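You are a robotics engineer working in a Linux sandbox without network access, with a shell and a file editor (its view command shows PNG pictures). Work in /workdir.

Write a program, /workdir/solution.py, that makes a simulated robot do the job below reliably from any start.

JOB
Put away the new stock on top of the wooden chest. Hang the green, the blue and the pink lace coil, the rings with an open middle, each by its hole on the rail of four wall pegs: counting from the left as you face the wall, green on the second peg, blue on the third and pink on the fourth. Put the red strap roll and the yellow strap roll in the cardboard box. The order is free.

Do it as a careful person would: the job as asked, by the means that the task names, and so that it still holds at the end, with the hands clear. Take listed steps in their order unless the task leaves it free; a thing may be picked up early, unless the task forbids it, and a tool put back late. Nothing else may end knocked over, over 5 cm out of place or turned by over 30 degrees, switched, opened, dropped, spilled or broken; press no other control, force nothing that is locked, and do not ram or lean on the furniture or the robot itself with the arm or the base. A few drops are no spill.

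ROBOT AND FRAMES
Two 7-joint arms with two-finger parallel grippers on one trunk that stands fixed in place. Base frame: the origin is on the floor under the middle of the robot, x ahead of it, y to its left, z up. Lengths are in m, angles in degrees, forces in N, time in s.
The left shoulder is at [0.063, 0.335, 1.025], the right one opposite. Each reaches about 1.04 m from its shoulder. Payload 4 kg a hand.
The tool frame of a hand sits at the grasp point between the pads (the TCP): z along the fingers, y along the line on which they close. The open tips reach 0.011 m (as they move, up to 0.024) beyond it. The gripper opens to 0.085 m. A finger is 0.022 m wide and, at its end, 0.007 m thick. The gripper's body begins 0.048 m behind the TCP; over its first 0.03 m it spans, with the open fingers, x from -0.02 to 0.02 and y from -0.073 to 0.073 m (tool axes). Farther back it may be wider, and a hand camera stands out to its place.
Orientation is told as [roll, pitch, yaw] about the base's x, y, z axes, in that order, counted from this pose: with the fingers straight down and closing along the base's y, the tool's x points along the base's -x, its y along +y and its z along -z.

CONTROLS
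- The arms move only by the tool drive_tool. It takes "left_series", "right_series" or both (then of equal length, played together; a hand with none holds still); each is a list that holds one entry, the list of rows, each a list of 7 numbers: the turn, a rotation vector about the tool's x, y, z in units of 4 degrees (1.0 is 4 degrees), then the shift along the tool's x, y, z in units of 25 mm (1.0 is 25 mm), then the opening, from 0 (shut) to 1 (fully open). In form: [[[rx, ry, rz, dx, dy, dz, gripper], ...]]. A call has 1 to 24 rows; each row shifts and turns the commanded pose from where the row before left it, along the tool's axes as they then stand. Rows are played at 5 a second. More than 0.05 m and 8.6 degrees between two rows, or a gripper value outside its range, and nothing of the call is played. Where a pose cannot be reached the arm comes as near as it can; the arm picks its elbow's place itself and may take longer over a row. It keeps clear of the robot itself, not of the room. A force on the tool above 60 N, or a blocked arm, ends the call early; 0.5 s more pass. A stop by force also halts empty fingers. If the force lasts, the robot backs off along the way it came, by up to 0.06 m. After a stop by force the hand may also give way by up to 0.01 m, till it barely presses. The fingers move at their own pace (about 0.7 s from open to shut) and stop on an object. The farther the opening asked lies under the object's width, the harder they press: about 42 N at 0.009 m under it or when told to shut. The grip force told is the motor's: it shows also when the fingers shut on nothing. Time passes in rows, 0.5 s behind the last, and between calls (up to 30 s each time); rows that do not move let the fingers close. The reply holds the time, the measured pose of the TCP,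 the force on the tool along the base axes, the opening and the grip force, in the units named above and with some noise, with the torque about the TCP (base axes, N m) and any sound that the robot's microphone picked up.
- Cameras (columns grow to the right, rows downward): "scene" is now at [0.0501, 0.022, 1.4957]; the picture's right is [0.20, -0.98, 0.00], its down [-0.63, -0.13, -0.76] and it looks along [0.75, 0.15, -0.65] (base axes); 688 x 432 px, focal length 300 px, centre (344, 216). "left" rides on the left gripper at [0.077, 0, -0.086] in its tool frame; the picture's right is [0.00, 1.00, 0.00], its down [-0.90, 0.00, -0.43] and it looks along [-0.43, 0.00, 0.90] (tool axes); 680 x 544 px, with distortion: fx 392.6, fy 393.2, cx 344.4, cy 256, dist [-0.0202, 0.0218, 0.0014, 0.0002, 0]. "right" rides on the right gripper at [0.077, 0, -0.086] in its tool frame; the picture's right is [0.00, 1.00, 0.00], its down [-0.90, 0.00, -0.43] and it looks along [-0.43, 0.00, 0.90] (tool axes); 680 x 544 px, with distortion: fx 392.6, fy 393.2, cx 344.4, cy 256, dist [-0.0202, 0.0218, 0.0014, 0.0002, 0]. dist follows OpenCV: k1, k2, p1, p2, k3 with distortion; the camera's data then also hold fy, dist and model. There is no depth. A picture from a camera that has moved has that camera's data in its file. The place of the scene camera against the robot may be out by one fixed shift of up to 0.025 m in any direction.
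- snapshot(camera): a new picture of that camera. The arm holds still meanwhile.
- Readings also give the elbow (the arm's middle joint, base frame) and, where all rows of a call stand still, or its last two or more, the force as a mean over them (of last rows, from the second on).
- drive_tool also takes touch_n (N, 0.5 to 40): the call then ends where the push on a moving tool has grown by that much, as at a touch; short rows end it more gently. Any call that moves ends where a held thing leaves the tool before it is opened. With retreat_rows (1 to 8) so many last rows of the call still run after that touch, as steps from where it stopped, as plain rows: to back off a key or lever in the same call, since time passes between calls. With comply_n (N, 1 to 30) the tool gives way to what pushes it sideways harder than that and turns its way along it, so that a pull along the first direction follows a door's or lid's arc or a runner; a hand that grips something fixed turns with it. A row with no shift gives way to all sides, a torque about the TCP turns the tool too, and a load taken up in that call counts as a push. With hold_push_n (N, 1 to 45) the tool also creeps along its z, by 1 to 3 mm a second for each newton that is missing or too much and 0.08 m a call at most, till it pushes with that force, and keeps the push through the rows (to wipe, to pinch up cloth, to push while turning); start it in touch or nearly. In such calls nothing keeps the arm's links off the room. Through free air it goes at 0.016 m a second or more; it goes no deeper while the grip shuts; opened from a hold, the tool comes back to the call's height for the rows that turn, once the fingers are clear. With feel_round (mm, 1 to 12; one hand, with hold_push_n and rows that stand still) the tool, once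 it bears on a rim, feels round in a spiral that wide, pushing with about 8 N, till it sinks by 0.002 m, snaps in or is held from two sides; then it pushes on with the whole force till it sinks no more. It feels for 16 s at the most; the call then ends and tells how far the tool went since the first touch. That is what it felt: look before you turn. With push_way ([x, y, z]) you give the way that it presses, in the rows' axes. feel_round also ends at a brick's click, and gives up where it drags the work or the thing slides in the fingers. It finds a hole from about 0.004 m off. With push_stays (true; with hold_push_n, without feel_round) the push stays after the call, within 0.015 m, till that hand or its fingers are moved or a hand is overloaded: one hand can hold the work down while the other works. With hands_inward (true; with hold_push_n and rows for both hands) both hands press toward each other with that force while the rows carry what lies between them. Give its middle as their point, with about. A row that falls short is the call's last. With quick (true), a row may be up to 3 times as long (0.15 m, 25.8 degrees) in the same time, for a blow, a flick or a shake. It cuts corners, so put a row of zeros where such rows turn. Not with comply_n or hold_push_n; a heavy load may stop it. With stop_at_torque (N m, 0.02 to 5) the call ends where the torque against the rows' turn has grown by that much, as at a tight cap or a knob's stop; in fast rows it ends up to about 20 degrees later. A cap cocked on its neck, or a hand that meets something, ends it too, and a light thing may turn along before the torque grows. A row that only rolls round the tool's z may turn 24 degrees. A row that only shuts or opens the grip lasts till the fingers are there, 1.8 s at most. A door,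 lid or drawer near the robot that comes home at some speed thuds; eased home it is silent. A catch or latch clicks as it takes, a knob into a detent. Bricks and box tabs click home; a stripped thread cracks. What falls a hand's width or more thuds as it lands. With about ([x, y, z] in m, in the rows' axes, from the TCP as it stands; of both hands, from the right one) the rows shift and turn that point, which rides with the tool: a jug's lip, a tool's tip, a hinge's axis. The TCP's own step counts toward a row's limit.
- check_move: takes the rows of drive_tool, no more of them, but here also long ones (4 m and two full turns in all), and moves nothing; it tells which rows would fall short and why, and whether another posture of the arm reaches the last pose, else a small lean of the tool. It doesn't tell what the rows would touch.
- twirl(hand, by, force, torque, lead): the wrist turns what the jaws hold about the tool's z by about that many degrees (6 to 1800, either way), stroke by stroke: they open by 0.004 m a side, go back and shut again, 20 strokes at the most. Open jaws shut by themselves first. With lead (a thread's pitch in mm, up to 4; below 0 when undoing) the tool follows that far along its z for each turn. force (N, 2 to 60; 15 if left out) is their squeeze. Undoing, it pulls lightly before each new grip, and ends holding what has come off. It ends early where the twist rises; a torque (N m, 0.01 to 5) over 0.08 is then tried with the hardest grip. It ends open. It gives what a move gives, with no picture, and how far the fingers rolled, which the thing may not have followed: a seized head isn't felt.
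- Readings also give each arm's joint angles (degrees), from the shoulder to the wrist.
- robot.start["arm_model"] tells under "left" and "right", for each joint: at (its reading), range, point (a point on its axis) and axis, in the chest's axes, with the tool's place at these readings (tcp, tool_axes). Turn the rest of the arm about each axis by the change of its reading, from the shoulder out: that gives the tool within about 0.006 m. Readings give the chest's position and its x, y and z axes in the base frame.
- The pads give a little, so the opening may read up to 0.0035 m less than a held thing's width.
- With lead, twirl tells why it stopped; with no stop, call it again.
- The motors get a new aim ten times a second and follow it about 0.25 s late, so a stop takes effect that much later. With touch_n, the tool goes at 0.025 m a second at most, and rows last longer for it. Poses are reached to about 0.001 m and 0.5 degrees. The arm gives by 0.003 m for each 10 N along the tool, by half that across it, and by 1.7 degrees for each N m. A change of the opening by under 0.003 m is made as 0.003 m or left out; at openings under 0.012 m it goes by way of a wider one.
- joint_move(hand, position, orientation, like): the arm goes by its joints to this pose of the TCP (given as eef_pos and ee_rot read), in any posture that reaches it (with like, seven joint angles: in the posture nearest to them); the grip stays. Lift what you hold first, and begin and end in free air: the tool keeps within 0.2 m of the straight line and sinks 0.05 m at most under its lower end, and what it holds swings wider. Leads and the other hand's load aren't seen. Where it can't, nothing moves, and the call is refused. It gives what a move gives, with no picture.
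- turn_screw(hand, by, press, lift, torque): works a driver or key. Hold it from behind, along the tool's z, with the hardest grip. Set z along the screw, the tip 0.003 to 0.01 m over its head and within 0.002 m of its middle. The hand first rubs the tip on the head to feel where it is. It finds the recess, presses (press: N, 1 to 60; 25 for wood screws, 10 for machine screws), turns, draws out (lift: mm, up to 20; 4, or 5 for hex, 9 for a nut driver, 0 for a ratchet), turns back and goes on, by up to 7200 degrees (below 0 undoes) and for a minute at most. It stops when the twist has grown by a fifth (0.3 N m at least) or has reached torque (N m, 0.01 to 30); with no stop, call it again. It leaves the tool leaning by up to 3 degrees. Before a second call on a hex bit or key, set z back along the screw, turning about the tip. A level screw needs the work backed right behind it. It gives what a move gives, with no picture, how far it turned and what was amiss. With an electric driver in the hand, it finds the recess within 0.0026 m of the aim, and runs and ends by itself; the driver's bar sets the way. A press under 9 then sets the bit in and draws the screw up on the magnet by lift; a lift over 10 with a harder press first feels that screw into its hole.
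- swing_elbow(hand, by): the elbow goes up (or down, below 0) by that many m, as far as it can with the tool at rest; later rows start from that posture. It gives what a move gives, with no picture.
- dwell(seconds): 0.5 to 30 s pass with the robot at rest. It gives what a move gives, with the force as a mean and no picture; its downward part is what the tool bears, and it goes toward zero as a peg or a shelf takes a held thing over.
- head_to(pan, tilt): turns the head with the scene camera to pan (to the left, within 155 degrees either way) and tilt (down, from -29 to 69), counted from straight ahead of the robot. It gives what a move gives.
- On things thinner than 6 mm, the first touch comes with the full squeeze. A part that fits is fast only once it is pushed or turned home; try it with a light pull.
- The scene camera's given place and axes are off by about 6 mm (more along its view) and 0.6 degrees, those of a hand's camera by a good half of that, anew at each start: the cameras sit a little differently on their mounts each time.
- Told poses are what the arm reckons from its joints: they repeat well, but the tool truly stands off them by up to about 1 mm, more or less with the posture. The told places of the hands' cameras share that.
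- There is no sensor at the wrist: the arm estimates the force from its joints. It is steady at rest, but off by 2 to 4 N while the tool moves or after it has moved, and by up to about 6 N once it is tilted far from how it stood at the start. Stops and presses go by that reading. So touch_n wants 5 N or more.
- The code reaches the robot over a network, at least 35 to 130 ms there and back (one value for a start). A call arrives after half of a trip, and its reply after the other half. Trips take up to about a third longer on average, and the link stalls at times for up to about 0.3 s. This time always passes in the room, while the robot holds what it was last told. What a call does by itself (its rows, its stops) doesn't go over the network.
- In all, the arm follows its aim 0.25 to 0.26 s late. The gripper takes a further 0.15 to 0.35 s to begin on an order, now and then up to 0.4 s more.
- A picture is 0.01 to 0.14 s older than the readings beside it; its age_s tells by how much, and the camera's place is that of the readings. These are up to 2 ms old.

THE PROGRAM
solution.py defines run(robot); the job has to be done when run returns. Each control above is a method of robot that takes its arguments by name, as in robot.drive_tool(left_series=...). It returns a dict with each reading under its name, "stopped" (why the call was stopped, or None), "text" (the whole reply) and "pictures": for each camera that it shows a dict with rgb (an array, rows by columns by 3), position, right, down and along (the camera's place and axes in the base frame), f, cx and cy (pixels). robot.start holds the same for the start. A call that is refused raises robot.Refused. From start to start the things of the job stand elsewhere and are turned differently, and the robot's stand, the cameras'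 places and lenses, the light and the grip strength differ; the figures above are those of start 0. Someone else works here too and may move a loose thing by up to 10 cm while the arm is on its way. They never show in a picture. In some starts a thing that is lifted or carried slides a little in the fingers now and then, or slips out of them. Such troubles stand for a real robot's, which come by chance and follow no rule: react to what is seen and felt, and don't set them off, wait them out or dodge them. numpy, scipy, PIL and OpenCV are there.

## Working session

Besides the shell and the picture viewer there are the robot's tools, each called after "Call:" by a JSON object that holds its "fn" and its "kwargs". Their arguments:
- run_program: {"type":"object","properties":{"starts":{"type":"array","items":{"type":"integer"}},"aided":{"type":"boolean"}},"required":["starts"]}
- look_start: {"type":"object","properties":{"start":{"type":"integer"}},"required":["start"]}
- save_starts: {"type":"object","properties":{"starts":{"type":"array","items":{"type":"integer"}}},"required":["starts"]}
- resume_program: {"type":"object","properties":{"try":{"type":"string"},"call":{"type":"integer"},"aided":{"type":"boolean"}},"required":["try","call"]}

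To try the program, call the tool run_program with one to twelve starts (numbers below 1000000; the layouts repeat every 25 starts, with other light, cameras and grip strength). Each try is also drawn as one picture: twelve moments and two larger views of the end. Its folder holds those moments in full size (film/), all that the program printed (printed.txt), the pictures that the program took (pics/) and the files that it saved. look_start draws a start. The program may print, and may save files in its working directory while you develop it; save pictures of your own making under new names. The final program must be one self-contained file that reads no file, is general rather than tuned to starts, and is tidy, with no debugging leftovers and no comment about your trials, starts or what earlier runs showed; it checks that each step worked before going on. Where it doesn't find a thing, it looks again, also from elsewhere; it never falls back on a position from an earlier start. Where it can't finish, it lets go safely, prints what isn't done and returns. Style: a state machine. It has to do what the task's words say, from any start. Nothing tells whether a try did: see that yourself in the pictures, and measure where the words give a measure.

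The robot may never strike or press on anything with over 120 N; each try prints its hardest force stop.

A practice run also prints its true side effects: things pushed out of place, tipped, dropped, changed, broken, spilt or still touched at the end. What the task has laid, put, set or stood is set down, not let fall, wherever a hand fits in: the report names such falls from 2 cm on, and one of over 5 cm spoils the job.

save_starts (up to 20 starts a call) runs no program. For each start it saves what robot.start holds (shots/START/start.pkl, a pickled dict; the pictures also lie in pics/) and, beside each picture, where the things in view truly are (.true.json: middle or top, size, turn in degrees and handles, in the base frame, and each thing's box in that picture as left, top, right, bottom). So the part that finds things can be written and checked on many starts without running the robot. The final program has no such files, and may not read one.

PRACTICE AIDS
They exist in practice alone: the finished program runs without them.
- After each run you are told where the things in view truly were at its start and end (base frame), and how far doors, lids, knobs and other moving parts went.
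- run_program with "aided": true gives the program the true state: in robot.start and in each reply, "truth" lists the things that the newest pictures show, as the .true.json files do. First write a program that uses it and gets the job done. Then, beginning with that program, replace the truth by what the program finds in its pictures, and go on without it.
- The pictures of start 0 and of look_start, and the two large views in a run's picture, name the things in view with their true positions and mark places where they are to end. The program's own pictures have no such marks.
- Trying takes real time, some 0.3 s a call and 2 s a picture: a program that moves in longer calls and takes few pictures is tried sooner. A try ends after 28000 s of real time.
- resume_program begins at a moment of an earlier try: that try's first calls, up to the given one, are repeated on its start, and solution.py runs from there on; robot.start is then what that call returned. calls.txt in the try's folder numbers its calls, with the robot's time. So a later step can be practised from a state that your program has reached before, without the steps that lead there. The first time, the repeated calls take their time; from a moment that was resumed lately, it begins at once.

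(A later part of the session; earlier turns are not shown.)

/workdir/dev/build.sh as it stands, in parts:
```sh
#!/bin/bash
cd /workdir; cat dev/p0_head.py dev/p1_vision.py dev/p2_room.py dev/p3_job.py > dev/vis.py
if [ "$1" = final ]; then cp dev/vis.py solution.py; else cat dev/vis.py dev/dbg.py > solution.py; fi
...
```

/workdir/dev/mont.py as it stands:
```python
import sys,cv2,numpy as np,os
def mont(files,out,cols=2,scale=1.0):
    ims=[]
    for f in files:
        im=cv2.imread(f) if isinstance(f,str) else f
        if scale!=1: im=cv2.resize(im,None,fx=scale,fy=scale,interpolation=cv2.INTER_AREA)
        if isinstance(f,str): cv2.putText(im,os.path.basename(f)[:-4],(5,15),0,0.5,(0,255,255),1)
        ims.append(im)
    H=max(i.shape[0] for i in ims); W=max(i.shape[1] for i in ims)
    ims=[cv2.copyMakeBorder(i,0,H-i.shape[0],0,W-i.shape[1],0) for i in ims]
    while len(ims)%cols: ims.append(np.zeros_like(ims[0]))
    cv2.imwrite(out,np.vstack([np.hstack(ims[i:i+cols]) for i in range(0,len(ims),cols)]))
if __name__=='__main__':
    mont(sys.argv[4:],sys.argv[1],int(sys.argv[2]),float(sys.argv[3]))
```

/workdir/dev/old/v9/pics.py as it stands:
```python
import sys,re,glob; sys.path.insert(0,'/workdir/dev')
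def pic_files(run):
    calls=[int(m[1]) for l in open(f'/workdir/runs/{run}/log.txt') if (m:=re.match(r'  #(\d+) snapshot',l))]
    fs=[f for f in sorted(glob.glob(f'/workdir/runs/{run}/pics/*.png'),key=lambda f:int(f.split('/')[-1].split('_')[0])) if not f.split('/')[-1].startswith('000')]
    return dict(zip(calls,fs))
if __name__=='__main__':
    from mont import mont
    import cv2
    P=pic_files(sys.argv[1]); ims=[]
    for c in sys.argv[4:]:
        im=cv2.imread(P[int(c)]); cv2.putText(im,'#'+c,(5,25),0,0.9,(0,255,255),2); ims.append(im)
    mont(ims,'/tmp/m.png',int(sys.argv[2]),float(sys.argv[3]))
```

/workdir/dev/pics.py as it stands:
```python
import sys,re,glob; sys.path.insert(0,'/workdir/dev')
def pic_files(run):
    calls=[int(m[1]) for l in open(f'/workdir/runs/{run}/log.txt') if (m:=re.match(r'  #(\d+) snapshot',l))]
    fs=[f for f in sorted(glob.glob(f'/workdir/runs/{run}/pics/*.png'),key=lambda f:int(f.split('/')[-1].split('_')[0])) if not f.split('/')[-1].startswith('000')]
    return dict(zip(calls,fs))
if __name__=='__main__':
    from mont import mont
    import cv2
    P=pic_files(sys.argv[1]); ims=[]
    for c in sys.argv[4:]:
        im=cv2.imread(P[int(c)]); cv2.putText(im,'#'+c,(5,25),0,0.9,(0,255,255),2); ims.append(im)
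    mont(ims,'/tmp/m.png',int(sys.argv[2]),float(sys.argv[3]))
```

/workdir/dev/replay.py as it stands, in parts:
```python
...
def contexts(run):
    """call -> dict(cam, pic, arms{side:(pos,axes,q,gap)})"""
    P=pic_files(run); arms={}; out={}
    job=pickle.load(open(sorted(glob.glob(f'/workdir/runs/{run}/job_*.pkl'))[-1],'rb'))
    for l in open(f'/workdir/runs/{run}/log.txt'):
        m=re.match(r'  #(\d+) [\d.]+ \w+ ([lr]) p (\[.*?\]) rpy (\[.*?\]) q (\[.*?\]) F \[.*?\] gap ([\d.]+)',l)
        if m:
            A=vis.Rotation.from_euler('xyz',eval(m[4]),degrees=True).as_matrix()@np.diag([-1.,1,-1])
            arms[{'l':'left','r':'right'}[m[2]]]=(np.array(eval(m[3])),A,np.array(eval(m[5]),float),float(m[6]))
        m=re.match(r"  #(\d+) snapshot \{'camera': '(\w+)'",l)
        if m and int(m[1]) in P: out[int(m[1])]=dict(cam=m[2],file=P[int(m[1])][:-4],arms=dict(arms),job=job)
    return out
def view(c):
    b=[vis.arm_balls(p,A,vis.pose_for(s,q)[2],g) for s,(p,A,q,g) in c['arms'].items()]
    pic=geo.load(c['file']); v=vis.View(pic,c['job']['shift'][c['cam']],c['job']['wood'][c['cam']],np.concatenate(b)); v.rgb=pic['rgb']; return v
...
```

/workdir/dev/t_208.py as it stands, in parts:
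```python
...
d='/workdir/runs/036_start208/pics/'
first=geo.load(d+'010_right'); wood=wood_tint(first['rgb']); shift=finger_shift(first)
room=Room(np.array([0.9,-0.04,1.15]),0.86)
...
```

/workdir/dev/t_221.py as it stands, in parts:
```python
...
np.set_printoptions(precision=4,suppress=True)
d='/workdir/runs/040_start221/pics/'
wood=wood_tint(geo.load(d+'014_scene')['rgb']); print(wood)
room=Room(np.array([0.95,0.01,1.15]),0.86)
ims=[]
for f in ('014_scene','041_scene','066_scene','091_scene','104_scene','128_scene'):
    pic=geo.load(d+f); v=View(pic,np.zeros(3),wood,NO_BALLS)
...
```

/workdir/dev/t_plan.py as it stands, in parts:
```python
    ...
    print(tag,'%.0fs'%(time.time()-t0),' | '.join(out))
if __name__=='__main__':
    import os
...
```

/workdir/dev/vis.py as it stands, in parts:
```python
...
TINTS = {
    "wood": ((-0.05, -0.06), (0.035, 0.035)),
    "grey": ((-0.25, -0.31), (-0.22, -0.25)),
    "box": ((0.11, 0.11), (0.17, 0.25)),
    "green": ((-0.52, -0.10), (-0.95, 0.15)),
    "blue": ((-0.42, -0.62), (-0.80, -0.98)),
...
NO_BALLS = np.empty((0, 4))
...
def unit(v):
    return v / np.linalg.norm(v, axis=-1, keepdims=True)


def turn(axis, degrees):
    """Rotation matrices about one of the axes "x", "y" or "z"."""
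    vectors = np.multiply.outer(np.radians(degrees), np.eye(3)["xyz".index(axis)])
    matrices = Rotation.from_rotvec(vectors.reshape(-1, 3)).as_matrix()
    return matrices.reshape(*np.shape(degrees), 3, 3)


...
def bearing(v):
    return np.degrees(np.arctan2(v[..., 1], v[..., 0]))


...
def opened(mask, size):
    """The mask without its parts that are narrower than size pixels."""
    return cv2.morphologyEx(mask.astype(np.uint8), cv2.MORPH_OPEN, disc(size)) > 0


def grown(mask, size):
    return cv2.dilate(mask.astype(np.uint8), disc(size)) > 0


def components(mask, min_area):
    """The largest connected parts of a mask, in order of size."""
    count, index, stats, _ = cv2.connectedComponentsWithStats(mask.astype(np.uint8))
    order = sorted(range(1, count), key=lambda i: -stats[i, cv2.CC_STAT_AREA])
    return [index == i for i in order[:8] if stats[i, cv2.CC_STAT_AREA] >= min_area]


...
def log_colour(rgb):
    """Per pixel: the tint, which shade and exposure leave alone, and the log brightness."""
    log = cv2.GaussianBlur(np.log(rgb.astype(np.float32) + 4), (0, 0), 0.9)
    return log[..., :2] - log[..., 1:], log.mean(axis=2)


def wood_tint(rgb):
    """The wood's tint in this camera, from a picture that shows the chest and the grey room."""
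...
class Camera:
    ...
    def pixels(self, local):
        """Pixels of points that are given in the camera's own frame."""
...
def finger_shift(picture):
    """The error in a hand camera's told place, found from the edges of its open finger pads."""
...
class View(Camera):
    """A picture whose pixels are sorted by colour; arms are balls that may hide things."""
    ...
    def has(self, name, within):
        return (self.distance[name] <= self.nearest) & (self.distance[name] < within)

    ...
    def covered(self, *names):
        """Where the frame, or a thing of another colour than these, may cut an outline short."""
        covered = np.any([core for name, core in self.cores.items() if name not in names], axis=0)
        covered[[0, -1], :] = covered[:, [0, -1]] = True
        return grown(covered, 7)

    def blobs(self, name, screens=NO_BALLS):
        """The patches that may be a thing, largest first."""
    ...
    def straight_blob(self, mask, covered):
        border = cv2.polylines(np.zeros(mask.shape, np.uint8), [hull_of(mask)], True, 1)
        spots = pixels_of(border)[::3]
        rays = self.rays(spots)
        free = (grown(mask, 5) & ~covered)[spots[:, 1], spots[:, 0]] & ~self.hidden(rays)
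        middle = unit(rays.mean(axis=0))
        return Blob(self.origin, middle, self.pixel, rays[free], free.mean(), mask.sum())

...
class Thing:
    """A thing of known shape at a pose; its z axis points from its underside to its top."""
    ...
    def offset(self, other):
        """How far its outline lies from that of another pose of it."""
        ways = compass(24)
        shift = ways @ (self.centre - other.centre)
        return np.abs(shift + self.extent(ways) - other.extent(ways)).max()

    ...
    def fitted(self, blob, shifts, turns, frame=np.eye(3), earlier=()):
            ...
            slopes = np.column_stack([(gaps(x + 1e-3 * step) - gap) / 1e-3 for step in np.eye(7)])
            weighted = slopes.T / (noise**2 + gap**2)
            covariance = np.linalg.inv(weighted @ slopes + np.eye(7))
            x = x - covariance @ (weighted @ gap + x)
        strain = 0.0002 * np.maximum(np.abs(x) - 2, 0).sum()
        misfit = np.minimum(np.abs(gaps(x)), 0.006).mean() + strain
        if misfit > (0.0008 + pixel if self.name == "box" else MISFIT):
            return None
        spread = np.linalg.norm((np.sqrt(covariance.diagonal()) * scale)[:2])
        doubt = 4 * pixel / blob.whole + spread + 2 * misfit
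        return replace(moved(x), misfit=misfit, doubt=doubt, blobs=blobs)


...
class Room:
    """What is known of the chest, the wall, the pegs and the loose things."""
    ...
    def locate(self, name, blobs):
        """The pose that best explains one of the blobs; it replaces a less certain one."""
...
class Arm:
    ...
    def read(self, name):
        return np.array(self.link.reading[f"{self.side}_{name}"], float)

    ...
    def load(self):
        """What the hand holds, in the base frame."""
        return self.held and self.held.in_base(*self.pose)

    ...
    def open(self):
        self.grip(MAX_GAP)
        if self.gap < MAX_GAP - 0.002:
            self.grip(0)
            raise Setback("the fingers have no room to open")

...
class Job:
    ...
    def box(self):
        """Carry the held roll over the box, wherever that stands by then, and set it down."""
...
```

View /tmp/m.png

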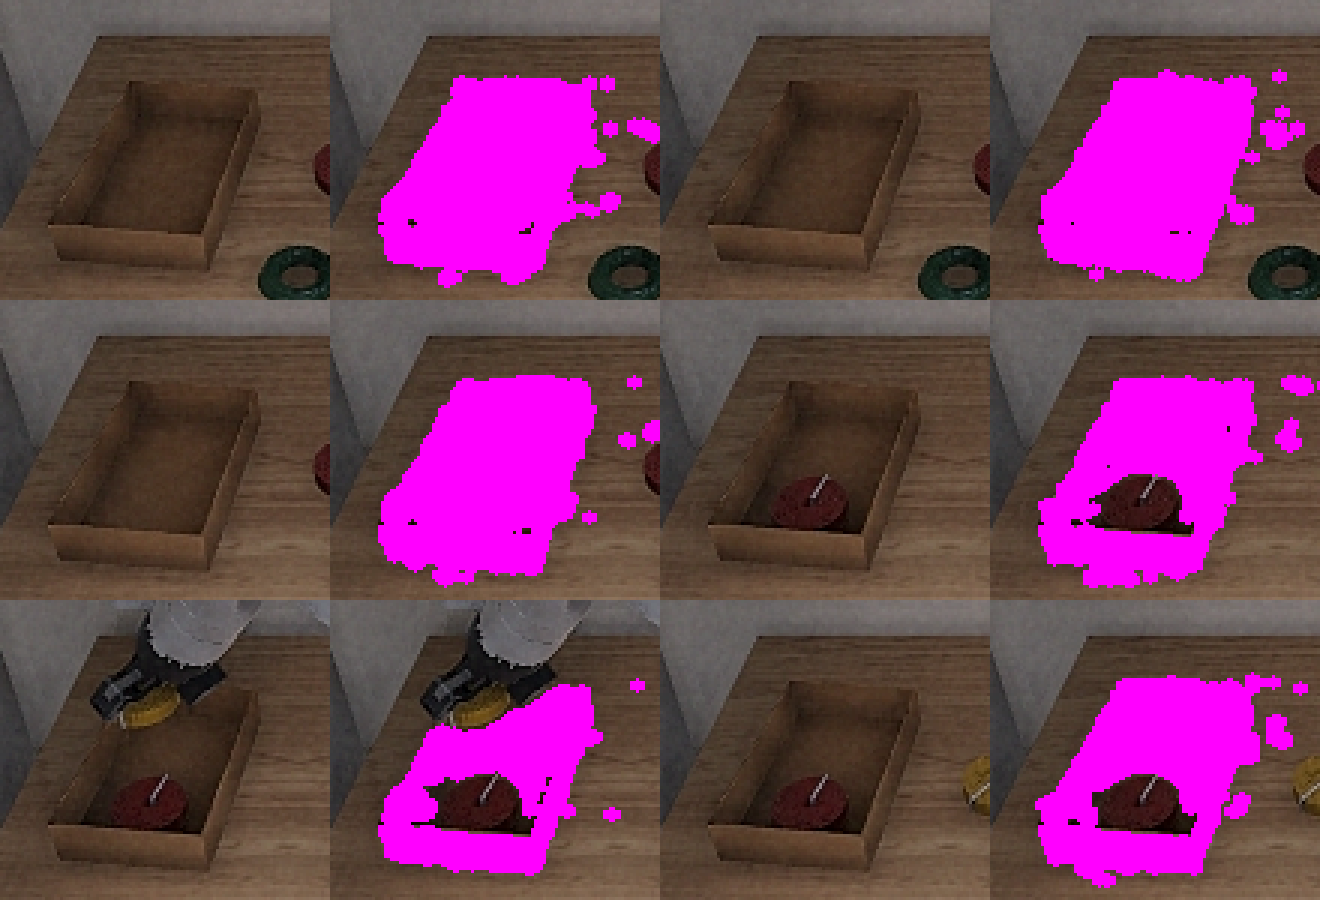

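```bash
cd /workdir && cat dev/geo.py | head -30; ls runs | wc -l; for r in runs/*; do [ -f $r/log.txt ] && ls $r/job_*.pkl >/dev/null 2>&1 && echo -n "$(basename $r):$(grep -c 'seen box.*true' $r/log.txt) "; done; echo; grep -m3 'seen box' runs/035_start16/log.txt; ls shots | tr '\n' ' '; du -sh runs
```

```text
import numpy as np,cv2,json
def load(path):
    d=json.load(open(path+'.json')); d={k:(np.array(v) if isinstance(v,list) else v) for k,v in d.items()}
    d['rgb']=cv2.imread(path+'.png')[:,:,::-1].copy(); return d
def K(d): return np.array([[d['f'],0,d['cx']],[0,d.get('fy',d['f']),d['cy']],[0,0,1.]])
def ray(d,uv):
    uv=np.array(uv,float).reshape(-1,1,2)
    n=cv2.undistortPoints(uv,K(d),d.get('dist',np.zeros(5))).reshape(-1,2)
    r=n[:,:1]*d['right']+n[:,1:]*d['down']+d['along']
    return r/np.linalg.norm(r,axis=1,keepdims=True)
def proj(d,P):
    P=np.array(P,float).reshape(-1,3)-d['position']
    c=np.stack([P@d['right'],P@d['down'],P@d['along']],1)
    return cv2.projectPoints(c,np.zeros(3),np.zeros(3),K(d),d.get('dist',np.zeros(5)))[0].reshape(-1,2)
def tri(obs):
    A=np.zeros((3,3));b=np.zeros(3)
    for d,uv in obs:
        r=ray(d,uv)[0];M=np.eye(3)-np.outer(r,r);A+=M;b+=M@d['position']
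    p=np.linalg.solve(A,b); return p,[np.round(proj(d,p)[0]-uv,1) for d,uv in obs]
def onz(d,uv,z,ax=2):
    r=ray(d,uv); return d['position']+r*((z-d['position'][ax])/r[:,ax])[:,None]
128
010_start4:21 013_start0:27 013_start5:20 015_start0:9 016_start1:14 016_start27:12 016_start28:4 016_start31:24 016_start32:17 016_start33:11 017_start1:13 017_start28:15 017_start31:11 017_start34:14 017_start35:16 017_start36:14 018_start50:22 018_start57:26 019_start34:25 019_start50:27 020_start52:23 020_start54:24 020_start55:28 020_start58:21 021_start52:26 021_start54:32 021_start58:25 021_start59:24 022_start75:4 022_start77:8 023_start100:13 023_start101:14 023_start102:14 023_start103:15 023_start104:13 023_start105:13 023_start106:13 023_start107:18 023_start108:13 023_start109:19 023_start110:14 023_start111:15 025_start13:13 030_start131:13 030_start135:15 030_start38:13 030_start39:15 030_start63:14 030_start64:19 031_start128:14 031_start135:14 031_start136:16 031_start160:18 031_start64:13 031_start89:16 032_start37:18 032_start40:19 032_start89:20 033_start89:20 035_start16:12 035_start20:16 035_start23:12 035_start45:14 038_start208:5 039_start208:12 
      seen box [0.817  0.2911 0.8837] yaw 97 lean 0 mf 0.7 dbt 8.2 *  | true [0.816, 0.29, 0.885] yaw 97 tilt 0 err [ 1.   1.1 -1.3]
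      seen box [0.817  0.2911 0.8837] yaw 97 lean 0 mf 0.7 dbt 8.2 (kept)  | true [0.816, 0.29, 0.885] yaw 97 tilt 0 err [ 1.   1.1 -1.3]
      seen box [0.817  0.2911 0.8844] yaw 97 lean 0 mf 0.7 dbt 8.2 (kept)  | true [0.816, 0.29, 0.885] yaw 97 tilt 0 err [ 1.   1.1 -0.6]
0 1 10 11 12 13 14 15 2 3 4 5 6 7 8 9 2.9G	runs
```

```bash
cd /workdir && cat > dev/t_box.py <<'E'
# box detection on logged pictures: present mask against locally thresholded ones
from replay import *; from vis import *; import vis, multiprocessing as mp
np.set_printoptions(precision=3,suppress=True,linewidth=200)
W=unit(np.array(TINTS['box'][1]))
def variants(v,wood):
    warmth=(log_colour(v.rgb)[0]-wood)@W
    bare=grown(opened(v.has('wood',0.12)|v.has('grey',0.2),3),9); cov=v.covered()|~bare
    masks=components(opened(v.has('box',0.12),5),150)
    out={'old':[v.straight_blob(m,cov) for m in masks]}
    for share in (0.4,0.5):
        bl=[]
        for m in masks:
            ring=grown(m,21)&v.has('wood',0.12)
            if not ring.any(): continue
            lo,hi=np.median(warmth[ring]),np.median(warmth[m])
            t=components(opened(m&(warmth>lo+share*(hi-lo)),5),150)
            if t: bl.append(v.straight_blob(t[0],cov|grown(m,1)&False))
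        out['t%.1f'%share]=bl
        out['both%.1f'%share]=out['old']+bl
    return out
def one(run):
    try: C=contexts(run)
    except Exception as e: return []
    n=0; TR={}
    for l in open(f'/workdir/runs/{run}/log.txt'):
        if m:=re.match(r'  #(\d+)',l): n=int(m[1])
        if m:=re.match(r' +seen box .*true (\[.*?\]) yaw (\d+)',l): TR[n]=(np.array(eval(m[1])),float(m[2]))
    if not TR or np.ptp([t[0] for t in TR.values()],axis=0).max()>0.004: return []
    c0,yaw=list(TR.values())[0]; true=Thing('box',c0,turn('z',yaw)); res=[]
    for n,c in C.items():
        if len(c['arms'])<2 or c['cam'] not in c['job']['shift']: continue
        v=view(c); j=c['job']; loc=(c0-v.origin)@v.axes
        if loc[2]<0.03: continue
        px=v.pixels(loc); H,Wd=v.rgb.shape[:2]
        if not(-100<px[0]<Wd+100 and -100<px[1]<H+100): continue
        row=dict(run=run,n=n,cam=c['cam'],file=c['file'])
        for k,bl in variants(v,j['wood'][c['cam']]).items():
            room=Room(j['rail'],0.86); room.axes=j['axes']; room.pegs=j['pegs']
            room.things['box']=replace(true,centre=c0+[0.003,-0.002,0],doubt=np.inf)
            p=room.locate('box',bl); row[k]=p and (p.offset(true),p.misfit,p.doubt)
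        res.append(row)
    return res
if __name__=='__main__':
    runs=[r.split('/')[-2] for r in sorted(glob.glob('/workdir/runs/*/log.txt')) if int(r.split('/')[-2][:3])>=int(sys.argv[1]) and 'start208' not in r]
    with mp.Pool(2) as p: R=sum(p.map(one,runs,1),[])
    pickle.dump(R,open('/tmp/box.pkl','wb'))
    for cam in (('scene',),('left','right')):
        rows=[r for r in R if r['cam'] in cam]; print(cam,len(rows))
        for k in [k for k in R[0] if k not in('run','n','cam','file')]:
            e=np.array([r[k] for r in rows if r[k]])*1e3
            print('  %-8s found %d  err pct50/90/99/max'%(k,len(e)),np.percentile(e[:,0],(50,90,99,100)),'>10mm',(e[:,0]>10).sum(),'misfit',np.percentile(e[:,1],(50,90)))
E
cd dev && time OMP_NUM_THREADS=1 python3 t_box.py 23
```

```text
Still running in the background as job /tmp/bash_jobs.1000/3ace6b9927f4 (pid 9498).
```

```bash
cat /tmp/bash_jobs.1000/3ace6b9927f4/stdout /tmp/bash_jobs.1000/3ace6b9927f4/stderr; cd /workdir; python3 - <<'E'
import pickle,numpy as np,collections
R=pickle.load(open('/tmp/box.pkl','rb'))
by=collections.defaultdict(list)
for r in R:
    if r['cam']=='scene': by[r['run']].append(r)
for run,rows in by.items():
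    s=run
    for k in ('old','t0.4','t0.5','both0.5'):
        e=np.array([r[k] for r in rows if r[k]]).reshape(-1,3)*1e3
        s+='  | %s %d/%d e%.1f mf%.1f'%(k,len(e),len(rows),np.median(e[:,0]) if len(e) else -1,np.median(e[:,1]) if len(e) else -1)
    print(s)
for r in R:
    if any(r[k] and r[k][0]>0.015 for k in ('old','both0.5')): print(r['run'],r['n'],r['cam'],[r[k] and np.round(np.array(r[k])*1e3,1).tolist() for k in ('old','t0.5','both0.5')])
E
```

```text
('scene',) 294
  old      found 294  err pct50/90/99/max [ 5.843 10.232 12.991 13.579] >10mm 37 misfit [1.371 1.654]
  t0.4     found 294  err pct50/90/99/max [ 5.843 10.232 12.991 13.579] >10mm 37 misfit [1.371 1.654]
  both0.4  found 294  err pct50/90/99/max [ 5.843 10.232 12.991 13.579] >10mm 37 misfit [1.371 1.654]
  t0.5     found 294  err pct50/90/99/max [ 6.041 10.191 12.991 13.579] >10mm 36 misfit [1.38  1.669]
  both0.5  found 294  err pct50/90/99/max [ 5.868 10.191 12.991 13.579] >10mm 36 misfit [1.371 1.638]
('left', 'right') 380
  old      found 279  err pct50/90/99/max [  2.733   8.037 787.261 813.183] >10mm 19 misfit [0.394 1.007]
  t0.4     found 284  err pct50/90/99/max [  2.708   7.97  785.71  813.183] >10mm 20 misfit [0.408 0.992]
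  both0.4  found 286  err pct50/90/99/max [  2.708   7.894 785.09  813.183] >10mm 19 misfit [0.394 0.991]
  t0.5     found 274  err pct50/90/99/max [  2.71    8.032 788.811 813.183] >10mm 19 misfit [0.418 1.025]
  both0.5  found 285  err pct50/90/99/max [  2.807   7.776 785.4   813.183] >10mm 19 misfit [0.381 0.987]

real	10m14.191s
user	19m38.398s
sys	0m5.843s
023_start100  | old 9/9 e9.7 mf1.6  | t0.4 9/9 e9.7 mf1.6  | t0.5 9/9 e9.5 mf1.6  | both0.5 9/9 e9.5 mf1.6
023_start101  | old 9/9 e3.6 mf1.3  | t0.4 9/9 e3.6 mf1.3  | t0.5 9/9 e3.6 mf1.3  | both0.5 9/9 e3.6 mf1.3
023_start102  | old 7/7 e2.0 mf1.8  | t0.4 7/7 e2.0 mf1.8  | t0.5 7/7 e2.0 mf1.8  | both0.5 7/7 e2.0 mf1.8
023_start103  | old 9/9 e4.1 mf1.0  | t0.4 9/9 e4.1 mf0.9  | t0.5 9/9 e4.4 mf1.0  | both0.5 9/9 e4.1 mf1.0
023_start104  | old 9/9 e5.8 mf1.2  | t0.4 9/9 e5.8 mf1.2  | t0.5 9/9 e7.2 mf1.2  | both0.5 9/9 e5.9 mf1.2
023_start105  | old 8/8 e10.2 mf1.5  | t0.4 8/8 e10.2 mf1.5  | t0.5 8/8 e10.2 mf1.5  | both0.5 8/8 e10.2 mf1.5
023_start106  | old 7/7 e8.0 mf1.6  | t0.4 7/7 e8.0 mf1.6  | t0.5 7/7 e8.0 mf1.6  | both0.5 7/7 e8.0 mf1.6
023_start107  | old 8/8 e5.8 mf1.6  | t0.4 8/8 e5.8 mf1.6  | t0.5 8/8 e5.7 mf1.6  | both0.5 8/8 e5.7 mf1.6
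023_start108  | old 7/7 e11.2 mf1.2  | t0.4 7/7 e11.2 mf1.2  | t0.5 7/7 e11.2 mf1.2  | both0.5 7/7 e11.2 mf1.2
023_start109  | old 8/8 e8.5 mf0.9  | t0.4 8/8 e8.5 mf0.9  | t0.5 8/8 e8.5 mf0.9  | both0.5 8/8 e8.5 mf0.9
023_start110  | old 7/7 e5.3 mf1.4  | t0.4 7/7 e5.3 mf1.4  | t0.5 7/7 e5.3 mf1.4  | both0.5 7/7 e5.3 mf1.4
023_start111  | old 9/9 e6.1 mf1.5  | t0.4 9/9 e6.1 mf1.5  | t0.5 9/9 e6.1 mf1.5  | both0.5 9/9 e6.1 mf1.5
025_start13  | old 8/8 e6.2 mf1.3  | t0.4 8/8 e6.2 mf1.3  | t0.5 8/8 e6.2 mf1.4  | both0.5 8/8 e6.2 mf1.3
030_start131  | old 8/8 e10.8 mf1.3  | t0.4 8/8 e10.8 mf1.3  | t0.5 8/8 e10.8 mf1.3  | both0.5 8/8 e10.8 mf1.3
030_start135  | old 8/8 e1.9 mf1.1  | t0.4 8/8 e1.9 mf1.1  | t0.5 8/8 e1.9 mf1.1  | both0.5 8/8 e1.9 mf1.1
030_start38  | old 8/8 e4.6 mf1.3  | t0.4 8/8 e4.6 mf1.3  | t0.5 8/8 e4.4 mf1.3  | both0.5 8/8 e4.4 mf1.3
030_start39  | old 9/9 e2.9 mf1.3  | t0.4 9/9 e2.9 mf1.3  | t0.5 9/9 e2.9 mf1.3  | both0.5 9/9 e2.9 mf1.3
030_start63  | old 8/8 e6.7 mf1.5  | t0.4 8/8 e6.7 mf1.5  | t0.5 8/8 e6.7 mf1.5  | both0.5 8/8 e6.7 mf1.5
030_start64  | old 10/10 e3.9 mf1.5  | t0.4 10/10 e3.9 mf1.5  | t0.5 10/10 e3.9 mf1.5  | both0.5 10/10 e3.9 mf1.5
031_start128  | old 8/8 e2.5 mf1.6  | t0.4 8/8 e2.5 mf1.6  | t0.5 8/8 e3.1 mf1.7  | both0.5 8/8 e3.0 mf1.5
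031_start135  | old 7/7 e2.6 mf1.2  | t0.4 7/7 e2.6 mf1.2  | t0.5 7/7 e2.6 mf1.2  | both0.5 7/7 e2.6 mf1.2
031_start136  | old 10/10 e9.6 mf1.2  | t0.4 10/10 e9.6 mf1.2  | t0.5 10/10 e9.6 mf1.2  | both0.5 10/10 e9.6 mf1.2
031_start160  | old 8/8 e11.3 mf1.2  | t0.4 8/8 e11.3 mf1.2  | t0.5 8/8 e11.3 mf1.2  | both0.5 8/8 e11.3 mf1.2
031_start64  | old 10/10 e3.5 mf1.4  | t0.4 10/10 e3.5 mf1.4  | t0.5 10/10 e3.5 mf1.4  | both0.5 10/10 e3.5 mf1.4
031_start89  | old 10/10 e6.6 mf1.6  | t0.4 10/10 e6.6 mf1.6  | t0.5 10/10 e6.4 mf1.6  | both0.5 10/10 e6.6 mf1.6
032_start37  | old 13/13 e9.8 mf1.0  | t0.4 13/13 e9.8 mf1.0  | t0.5 13/13 e9.8 mf1.0  | both0.5 13/13 e9.8 mf1.0
032_start40  | old 12/12 e3.5 mf1.4  | t0.4 12/12 e3.5 mf1.4  | t0.5 12/12 e3.5 mf1.4  | both0.5 12/12 e3.5 mf1.4
032_start89  | old 13/13 e5.7 mf1.6  | t0.4 13/13 e5.7 mf1.6  | t0.5 13/13 e5.7 mf1.6  | both0.5 13/13 e5.8 mf1.6
033_start89  | old 14/14 e4.3 mf1.5  | t0.4 14/14 e4.3 mf1.5  | t0.5 14/14 e4.4 mf1.5  | both0.5 14/14 e4.4 mf1.5
035_start16  | old 8/8 e7.2 mf1.4  | t0.4 8/8 e7.2 mf1.4  | t0.5 8/8 e7.2 mf1.4  | both0.5 8/8 e7.2 mf1.4
035_start20  | old 10/10 e7.3 mf1.2  | t0.4 10/10 e7.3 mf1.2  | t0.5 10/10 e7.3 mf1.2  | both0.5 10/10 e7.3 mf1.2
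035_start23  | old 7/7 e1.6 mf1.4  | t0.4 7/7 e1.6 mf1.4  | t0.5 7/7 e1.6 mf1.4  | both0.5 7/7 e1.6 mf1.4
035_start45  | old 8/8 e10.0 mf0.8  | t0.4 8/8 e10.0 mf0.8  | t0.5 8/8 e10.0 mf0.8  | both0.5 8/8 e10.0 mf0.8
023_start101 12 left [[780.4, 2.4, 77.3], [780.4, 2.4, 77.3], [780.4, 2.4, 77.3]]
023_start103 41 left [[4.5, 0.5, 57.5], [16.2, 0.3, 8.6], [16.2, 0.3, 8.6]]
023_start103 47 left [[19.1, 0.6, 8.8], [17.5, 0.7, 8.3], [19.1, 0.6, 8.8]]
023_start105 7 right [[18.0, 0.7, 12.8], [18.7, 0.6, 12.2], [18.7, 0.6, 12.2]]
023_start109 19 right [[15.3, 0.7, 19.7], [15.3, 0.7, 19.7], [15.3, 0.7, 19.7]]
023_start110 14 left [[811.4, 0.9, 27.7], [811.4, 0.9, 27.7], [811.4, 0.9, 27.7]]
030_start135 14 left [[812.6, 2.2, 22.4], [812.6, 2.2, 22.4], [812.6, 2.2, 22.4]]
031_start135 14 left [[813.2, 1.8, 22.7], [813.2, 1.8, 22.7], [813.2, 1.8, 22.7]]
031_start160 57 left [[24.1, 0.2, 5.1], [24.2, 0.2, 5.0], [24.2, 0.2, 5.0]]
```

```bash
cd /workdir/dev && cat > t_221b.py <<'E'
from t_box import *
d='/workdir/runs/040_start221/pics/'
true=Thing('box',np.array([0.668,0.251,0.885]),turn('z',-6))
first={'scene':'014_scene','left':'004_left','right':'010_right'}
wood={c:wood_tint(geo.load(d+f)['rgb']) for c,f in first.items()}
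shift={c:finger_shift(geo.load(d+f)) if c!='scene' else np.zeros(3) for c,f in first.items()}
print(wood)
for f in ('014_scene','041_scene','066_scene','091_scene','104_scene','107_scene','110_scene','128_scene','148_scene','004_left','010_right','079_left','088_left','103_right','106_right','139_left'):
    c=f.split('_')[1]; pic=geo.load(d+f); v=View(pic,shift[c],wood[c],NO_BALLS); v.rgb=pic['rgb']; s=f
    for k,bl in variants(v,wood[c]).items():
        if k.startswith('both'): continue
        room=Room(np.array([0.95,0.01,1.15]),0.86); room.things['box']=replace(true,doubt=np.inf)
        p=room.locate('box',bl); s+='  | %s %s'%(k,p and '%s y%.0f mf%.1f'%((p.centre-true.centre)[:2]*1e3//1,bearing(p.axes[:,0]),p.misfit*1e3))
    print(s)
from mont import mont
R=pickle.load(open('/tmp/box.pkl','rb')); ims=[]
for run,n in (('031_start160',57),('023_start103',47),('023_start103',41)):
    c=contexts(run)[n]; v=view(c); im=v.rgb[...,::-1].copy(); im2=im.copy(); im2[opened(v.has('box',0.12),5)]//=2
    for b in v.blobs('box')[:2]:
        for p in v.pixels(b.outline@v.axes): cv2.circle(im2,tuple(int(x) for x in p),2,(0,255,255),-1)
    ims+=[im,im2]
mont(ims,'/tmp/m.png',2,0.7)
E
python3 t_221b.py
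```

```text
{'scene': array([0.201, 0.19 ], dtype=float32), 'left': array([0.196, 0.227], dtype=float32), 'right': array([0.199, 0.232], dtype=float32)}
014_scene  | old [ 28. -10.] y-5 mf3.8  | t0.4 [ 24. -12.] y-6 mf1.6  | t0.5 [ 25. -12.] y-5 mf1.7
041_scene  | old None  | t0.4 [ 24. -12.] y-6 mf1.9  | t0.5 [ 24. -11.] y-5 mf1.6
066_scene  | old [ 25. -12.] y-6 mf3.5  | t0.4 [ 25. -11.] y-5 mf1.9  | t0.5 [ 24. -12.] y-5 mf1.6
091_scene  | old [ 24. -14.] y-5 mf4.0  | t0.4 [ 25. -13.] y-5 mf2.1  | t0.5 [ 26. -12.] y-5 mf2.2
104_scene  | old [ 20. -15.] y-7 mf2.8  | t0.4 [ 22. -12.] y-5 mf1.4  | t0.5 [ 21. -12.] y-6 mf1.7
107_scene  | old [ 20. -11.] y-8 mf3.6  | t0.4 [ 20. -13.] y-6 mf2.0  | t0.5 [ 22. -12.] y-6 mf1.5
110_scene  | old [ 16. -14.] y-7 mf3.5  | t0.4 [ 19. -12.] y-6 mf1.8  | t0.5 [ 21. -12.] y-6 mf1.2
128_scene  | old None  | t0.4 [ 24. -11.] y-6 mf2.2  | t0.5 [ 23. -11.] y-6 mf1.9
148_scene  | old [ 27. -10.] y-5 mf4.0  | t0.4 [ 24. -12.] y-6 mf1.8  | t0.5 [ 24. -12.] y-6 mf1.2
004_left  | old [1. 2.] y-6 mf0.7  | t0.4 [1. 2.] y-6 mf0.7  | t0.5 [1. 2.] y-6 mf0.7
010_right  | old [-2.  2.] y-6 mf0.9  | t0.4 [-2.  1.] y-6 mf0.8  | t0.5 [-1.  2.] y-6 mf0.9
079_left  | old [ 0. -1.] y-6 mf0.2  | t0.4 [ 0. -1.] y-6 mf0.2  | t0.5 [-2. -1.] y-6 mf0.1
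088_left  | old [ 0. -1.] y174 mf0.2  | t0.4 [ 0. -1.] y174 mf0.2  | t0.5 [ 0. -1.] y-6 mf0.3
103_right  | old None  | t0.4 None  | t0.5 None
106_right  | old None  | t0.4 None  | t0.5 None
139_left  | old [1. 0.] y174 mf0.2  | t0.4 [1. 0.] y174 mf0.2  | t0.5 [1. 0.] y174 mf0.2
```

View /tmp/m.png

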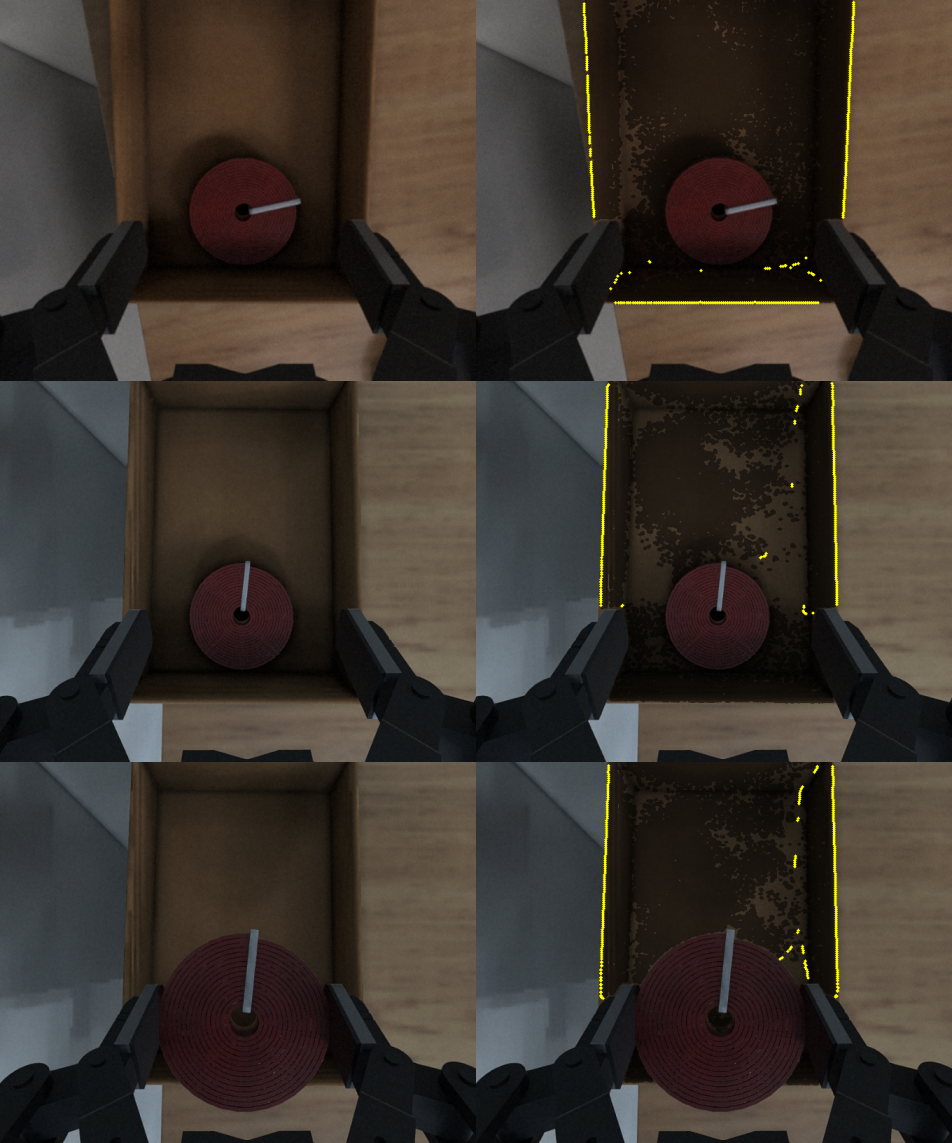

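```bash
cd /workdir/dev && python3 - <<'E'
s=open('t_box.py').read()
a=s.index('    for share in'); b=s.index('def one(')
s=s[:a]+'''    def tight(m):
        ring=grown(m,21)&v.has('wood',0.12)
        if not ring.any(): return m
        lo,hi=np.median(warmth[ring]),np.median(warmth[m])
        return opened(m&(warmth>lo+0.4*(hi-lo)),5)
    core=np.any([tight(m) for m in masks] or [np.zeros(cov.shape,bool)],axis=0)
    core=np.any(components(core,150) or [core&False],axis=0)
    for k in (1,11,21):
        out['j%d'%k]=[v.straight_blob(p&core,cov) for p in components(grown(core,k),150)]
    return out
'''+s[b:]
s=s.replace("        v=view(c); j=c['job']","        if c['cam']!='scene' and 8<n<24 and geo.load(c['file'])['position'][2]>1.4: continue\n        if c['cam']=='scene' and n%2: continue\n        v=view(c); j=c['job']")
open('t_box.py','w').write(s)
E
python3 t_221b.py; (OMP_NUM_THREADS=1 timeout 560 python3 t_box.py 23)
```

```text
{'scene': array([0.201, 0.19 ], dtype=float32), 'left': array([0.196, 0.227], dtype=float32), 'right': array([0.199, 0.232], dtype=float32)}
014_scene  | old [ 28. -10.] y-5 mf3.8  | j1 [ 24. -12.] y-6 mf1.6  | j11 [ 24. -12.] y-6 mf1.6  | j21 [ 24. -12.] y-6 mf1.6
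041_scene  | old None  | j1 [ 24. -12.] y-6 mf1.9  | j11 [ 24. -12.] y-6 mf1.9  | j21 [ 24. -12.] y-6 mf1.9
066_scene  | old [ 25. -12.] y-6 mf3.5  | j1 [ 25. -11.] y-5 mf1.9  | j11 [ 25. -11.] y-5 mf1.9  | j21 [ 25. -11.] y-5 mf1.9
091_scene  | old [ 24. -14.] y-5 mf4.0  | j1 [ 25. -13.] y-5 mf2.1  | j11 [ 25. -13.] y-5 mf2.1  | j21 [ 25. -13.] y-5 mf2.1
104_scene  | old [ 20. -15.] y-7 mf2.8  | j1 [ 22. -12.] y-5 mf1.4  | j11 [ 22. -12.] y-5 mf1.4  | j21 [ 22. -12.] y-5 mf1.4
107_scene  | old [ 20. -11.] y-8 mf3.6  | j1 [ 20. -13.] y-6 mf2.0  | j11 [ 20. -13.] y-6 mf2.0  | j21 [ 20. -13.] y-6 mf2.0
110_scene  | old [ 16. -14.] y-7 mf3.5  | j1 [ 19. -12.] y-6 mf1.8  | j11 [ 19. -12.] y-6 mf1.8  | j21 [ 19. -12.] y-6 mf1.8
128_scene  | old None  | j1 [ 24. -11.] y-6 mf2.2  | j11 [ 24. -11.] y-6 mf2.2  | j21 [ 24. -11.] y-6 mf2.2
148_scene  | old [ 27. -10.] y-5 mf4.0  | j1 [ 24. -12.] y-6 mf1.8  | j11 [ 24. -12.] y-6 mf1.8  | j21 [ 24. -12.] y-6 mf1.8
004_left  | old [1. 2.] y-6 mf0.7  | j1 [1. 2.] y-6 mf0.7  | j11 [1. 2.] y-6 mf0.7  | j21 [1. 2.] y-6 mf0.7
010_right  | old [-2.  2.] y-6 mf0.9  | j1 [-2.  1.] y-6 mf0.8  | j11 [-2.  1.] y-6 mf0.8  | j21 [-2.  1.] y-6 mf0.8
079_left  | old [ 0. -1.] y-6 mf0.2  | j1 [ 0. -1.] y-6 mf0.2  | j11 [ 0. -1.] y-6 mf0.2  | j21 [ 0. -1.] y-6 mf0.2
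088_left  | old [ 0. -1.] y174 mf0.2  | j1 [ 0. -1.] y174 mf0.2  | j11 [ 0. -1.] y174 mf0.2  | j21 [ 0. -1.] y174 mf0.2
103_right  | old None  | j1 None  | j11 None  | j21 None
106_right  | old None  | j1 None  | j11 None  | j21 None
139_left  | old [1. 0.] y174 mf0.2  | j1 [1. 0.] y174 mf0.2  | j11 [1. 0.] y174 mf0.2  | j21 [1. 0.] y174 mf0.2
('scene',) 167
  old      found 167  err pct50/90/99/max [ 5.798 10.18  13.283 13.579] >10mm 19 misfit [1.37  1.634]
  j1       found 167  err pct50/90/99/max [ 5.774 10.18  13.283 13.579] >10mm 19 misfit [1.37  1.634]
  j11      found 167  err pct50/90/99/max [ 5.774 10.671 13.283 13.579] >10mm 23 misfit [1.364 1.634]
  j21      found 167  err pct50/90/99/max [ 5.774 10.671 13.283 13.579] >10mm 23 misfit [1.364 1.634]
('left', 'right') 251
  old      found 182  err pct50/90/99/max [ 1.8    7.083 18.216 24.081] >10mm 7 misfit [0.211 0.773]
  j1       found 188  err pct50/90/99/max [ 1.801  7.282 22.252 30.979] >10mm 8 misfit [0.219 0.807]
  j11      found 183  err pct50/90/99/max [ 1.73   6.97  14.567 54.438] >10mm 5 misfit [0.205 0.778]
  j21      found 184  err pct50/90/99/max [ 1.743  7.083 14.525 40.674] >10mm 5 misfit [0.201 0.771]
```

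```bash
cd /workdir; python3 - <<'E'
import pickle,numpy as np
R=pickle.load(open('/tmp/box.pkl','rb'))
K=('old','j1','j11','j21')
for r in R:
    if r['cam']!='scene' and (any(r[k] and r[k][0]>0.009 for k in K) or len({bool(r[k]) for k in K})>1): print(r['run'],r['n'],r['cam'],[r[k] and np.round(np.array(r[k])*1e3,1).tolist() for k in K])
E
```

```text
023_start103 7 right [[9.1, 0.7, 13.0], [9.1, 0.7, 13.2], [9.1, 0.7, 13.2], [9.1, 0.7, 13.2]]
023_start103 41 left [[4.5, 0.5, 57.5], [31.0, 0.8, 57.7], [54.4, 1.0, 7.6], [7.5, 0.1, 54.2]]
023_start103 47 left [[19.1, 0.6, 8.8], [22.0, 1.0, 8.2], [2.1, 0.1, 4.0], [2.1, 0.1, 4.0]]
023_start105 7 right [[18.0, 0.7, 12.8], [18.0, 0.7, 12.8], [18.0, 0.7, 12.8], [18.0, 0.7, 12.8]]
023_start108 7 right [[10.6, 1.4, 11.9], [10.5, 1.4, 11.8], [10.5, 1.4, 11.8], [10.5, 1.4, 11.8]]
023_start108 35 left [None, [7.4, 1.1, 14.1], [7.4, 1.1, 14.1], [7.4, 1.1, 14.1]]
023_start109 7 right [[9.1, 0.5, 14.4], [9.1, 0.5, 14.4], [9.1, 0.5, 14.4], [9.1, 0.5, 14.4]]
023_start109 87 left [[4.2, 0.1, 59.1], [4.2, 0.1, 59.1], None, None]
030_start131 12 right [[9.7, 0.4, 13.1], [9.7, 0.4, 13.1], [9.7, 0.4, 13.1], [9.7, 0.4, 13.1]]
030_start131 87 left [None, None, [0.9, 0.3, 5.2], [0.9, 0.3, 5.2]]
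030_start135 80 left [[2.6, 0.3, 5.5], None, None, [2.6, 0.3, 7.0]]
031_start128 57 right [[3.3, 0.1, 62.4], [3.4, 0.1, 62.7], None, None]
031_start135 39 left [[6.9, 0.2, 54.1], [4.6, 0.2, 55.1], [4.6, 0.2, 55.1], [40.7, 0.2, 6.4]]
031_start160 7 right [[11.7, 1.0, 12.8], [11.7, 1.0, 12.8], [11.7, 1.0, 12.8], [11.7, 1.0, 12.8]]
031_start160 57 left [[24.1, 0.2, 5.1], [24.2, 0.2, 5.1], [0.6, 0.1, 3.7], [0.6, 0.1, 3.7]]
031_start64 106 left [None, [1.6, 0.8, 15.2], None, None]
031_start89 39 left [None, [1.2, 0.6, 8.2], [2.5, 0.8, 12.6], [2.5, 0.8, 12.6]]
031_start89 112 left [[2.9, 0.9, 59.2], [2.9, 0.9, 59.4], None, None]
032_start37 7 right [[13.8, 0.7, 15.0], [13.8, 0.7, 15.0], [13.8, 0.7, 15.0], [13.8, 0.7, 15.0]]
032_start40 96 left [None, None, [1.1, 0.2, 4.8], [1.1, 0.2, 4.8]]
032_start89 61 left [None, None, [1.0, 0.1, 6.4], [1.0, 0.1, 6.4]]
032_start89 89 right [[3.7, 0.3, 8.8], [3.2, 0.3, 7.6], None, None]
032_start89 130 left [None, [2.0, 0.4, 7.3], [2.0, 0.4, 7.3], [2.0, 0.4, 7.3]]
032_start89 132 left [None, [1.7, 0.3, 6.7], [1.7, 0.3, 6.7], [1.7, 0.3, 6.7]]
033_start89 90 right [[4.2, 0.4, 7.9], [3.4, 0.3, 6.8], None, None]
035_start20 79 right [None, [2.8, 0.4, 8.6], None, None]
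035_start23 46 left [[13.4, 1.2, 10.0], [13.4, 1.2, 10.0], [1.1, 0.3, 6.5], [1.1, 0.3, 6.5]]
035_start45 59 right [None, [2.5, 0.4, 8.9], None, None]
```

```bash
cd /workdir && python3 - <<'E'
def sub(path, old, new):
    s=open(path).read(); assert s.count(old)==1,(path,old,s.count(old)); open(path,'w').write(s.replace(old,new))
sub('dev/p1_vision.py','''        spread = np.linalg.norm((np.sqrt(covariance.diagonal()) * scale)[:2])
''','''        sway = np.einsum("ni,ij,jn->n", slopes, covariance, weighted)
        bulk = sway <= np.percentile(sway, 90)  # what only a few points tell is not certain
        covariance = np.linalg.inv(weighted[:, bulk] @ slopes[bulk] + np.eye(7))
        spread = np.linalg.norm((np.sqrt(covariance.diagonal()) * scale)[:2])
''')
s=open('dev/t_box.py').read()
s=s.replace("if c['cam']=='scene' and n%2: continue","if c['cam']=='scene' and n%6: continue")
open('dev/t_box.py','w').write(s)
E
cat dev/p0_head.py dev/p1_vision.py dev/p2_room.py dev/p3_job.py > dev/vis.py; cp /tmp/box.pkl /tmp/box0.pkl; cd dev; (OMP_NUM_THREADS=1 timeout 560 python3 t_box.py 23); python3 - <<'E'
import pickle,numpy as np
R=pickle.load(open('/tmp/box.pkl','rb')); R0={(r['run'],r['n']):r for r in pickle.load(open('/tmp/box0.pkl','rb'))}
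K=('old','j1','j11','j21')
for r in R:
    if r['cam']!='scene' and any(r[k] and r[k][0]>0.012 for k in K): print(r['run'],r['n'],r['cam'],[r[k] and np.round(np.array(r[k])*1e3,1).tolist() for k in K])
for k in K:
    d=np.array([(r[k][0],r[k][2],R0[r['run'],r['n']][k][2]) for r in R if r[k] and R0[r['run'],r['n']][k]])*1e3
    print(k,'doubt ratio',np.percentile(d[:,1]/d[:,2],(10,50,75,90)).round(2),'good fits made unsure',((d[:,0]<5)&(d[:,1]>30)&(d[:,2]<30)).sum(),'of',len(d),'err>1.5 doubt',(d[:,0]>1.5*d[:,1]).sum(),'before',(d[:,0]>1.5*d[:,2]).sum())
E
```

```text
('scene',) 58
  old      found 58  err pct50/90/99/max [ 5.966  9.93  13.456 13.579] >10mm 6 misfit [1.35  1.612]
  j1       found 58  err pct50/90/99/max [ 5.966  9.93  13.456 13.579] >10mm 6 misfit [1.35  1.618]
  j11      found 58  err pct50/90/99/max [ 5.966 10.125 13.456 13.579] >10mm 7 misfit [1.35  1.618]
  j21      found 58  err pct50/90/99/max [ 5.966 10.125 13.456 13.579] >10mm 7 misfit [1.35  1.618]
('left', 'right') 251
  old      found 182  err pct50/90/99/max [ 1.8    7.083 18.216 24.081] >10mm 7 misfit [0.211 0.773]
  j1       found 188  err pct50/90/99/max [ 1.801  7.282 22.252 30.979] >10mm 8 misfit [0.219 0.807]
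  j11      found 183  err pct50/90/99/max [ 1.73   6.97  14.567 54.438] >10mm 5 misfit [0.205 0.778]
  j21      found 184  err pct50/90/99/max [ 1.743  7.083 14.525 40.674] >10mm 5 misfit [0.201 0.771]
023_start103 41 left [[4.5, 0.5, 57.5], [31.0, 0.8, 57.7], [54.4, 1.0, 12.6], [7.5, 0.1, 54.2]]
023_start103 47 left [[19.1, 0.6, 57.4], [22.0, 1.0, 13.8], [2.1, 0.1, 4.0], [2.1, 0.1, 4.0]]
023_start105 7 right [[18.0, 0.7, 12.9], [18.0, 0.7, 12.9], [18.0, 0.7, 12.9], [18.0, 0.7, 12.9]]
031_start135 39 left [[6.9, 0.2, 54.1], [4.6, 0.2, 55.1], [4.6, 0.2, 55.1], [40.7, 0.2, 55.1]]
031_start160 57 left [[24.1, 0.2, 9.0], [24.2, 0.2, 8.9], [0.6, 0.1, 3.7], [0.6, 0.1, 3.7]]
032_start37 7 right [[13.8, 0.7, 15.0], [13.8, 0.7, 15.0], [13.8, 0.7, 15.0], [13.8, 0.7, 15.0]]
035_start23 46 left [[13.4, 1.2, 10.2], [13.4, 1.2, 10.2], [1.1, 0.3, 6.6], [1.1, 0.3, 6.6]]
old doubt ratio [1.   1.   1.02 1.03] good fits made unsure 0 of 240 err>1.5 doubt 1 before 2
j1 doubt ratio [1.   1.   1.01 1.03] good fits made unsure 0 of 246 err>1.5 doubt 2 before 2
j11 doubt ratio [1.   1.   1.01 1.03] good fits made unsure 0 of 241 err>1.5 doubt 1 before 1
j21 doubt ratio [1.   1.   1.01 1.03] good fits made unsure 0 of 242 err>1.5 doubt 0 before 1
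```

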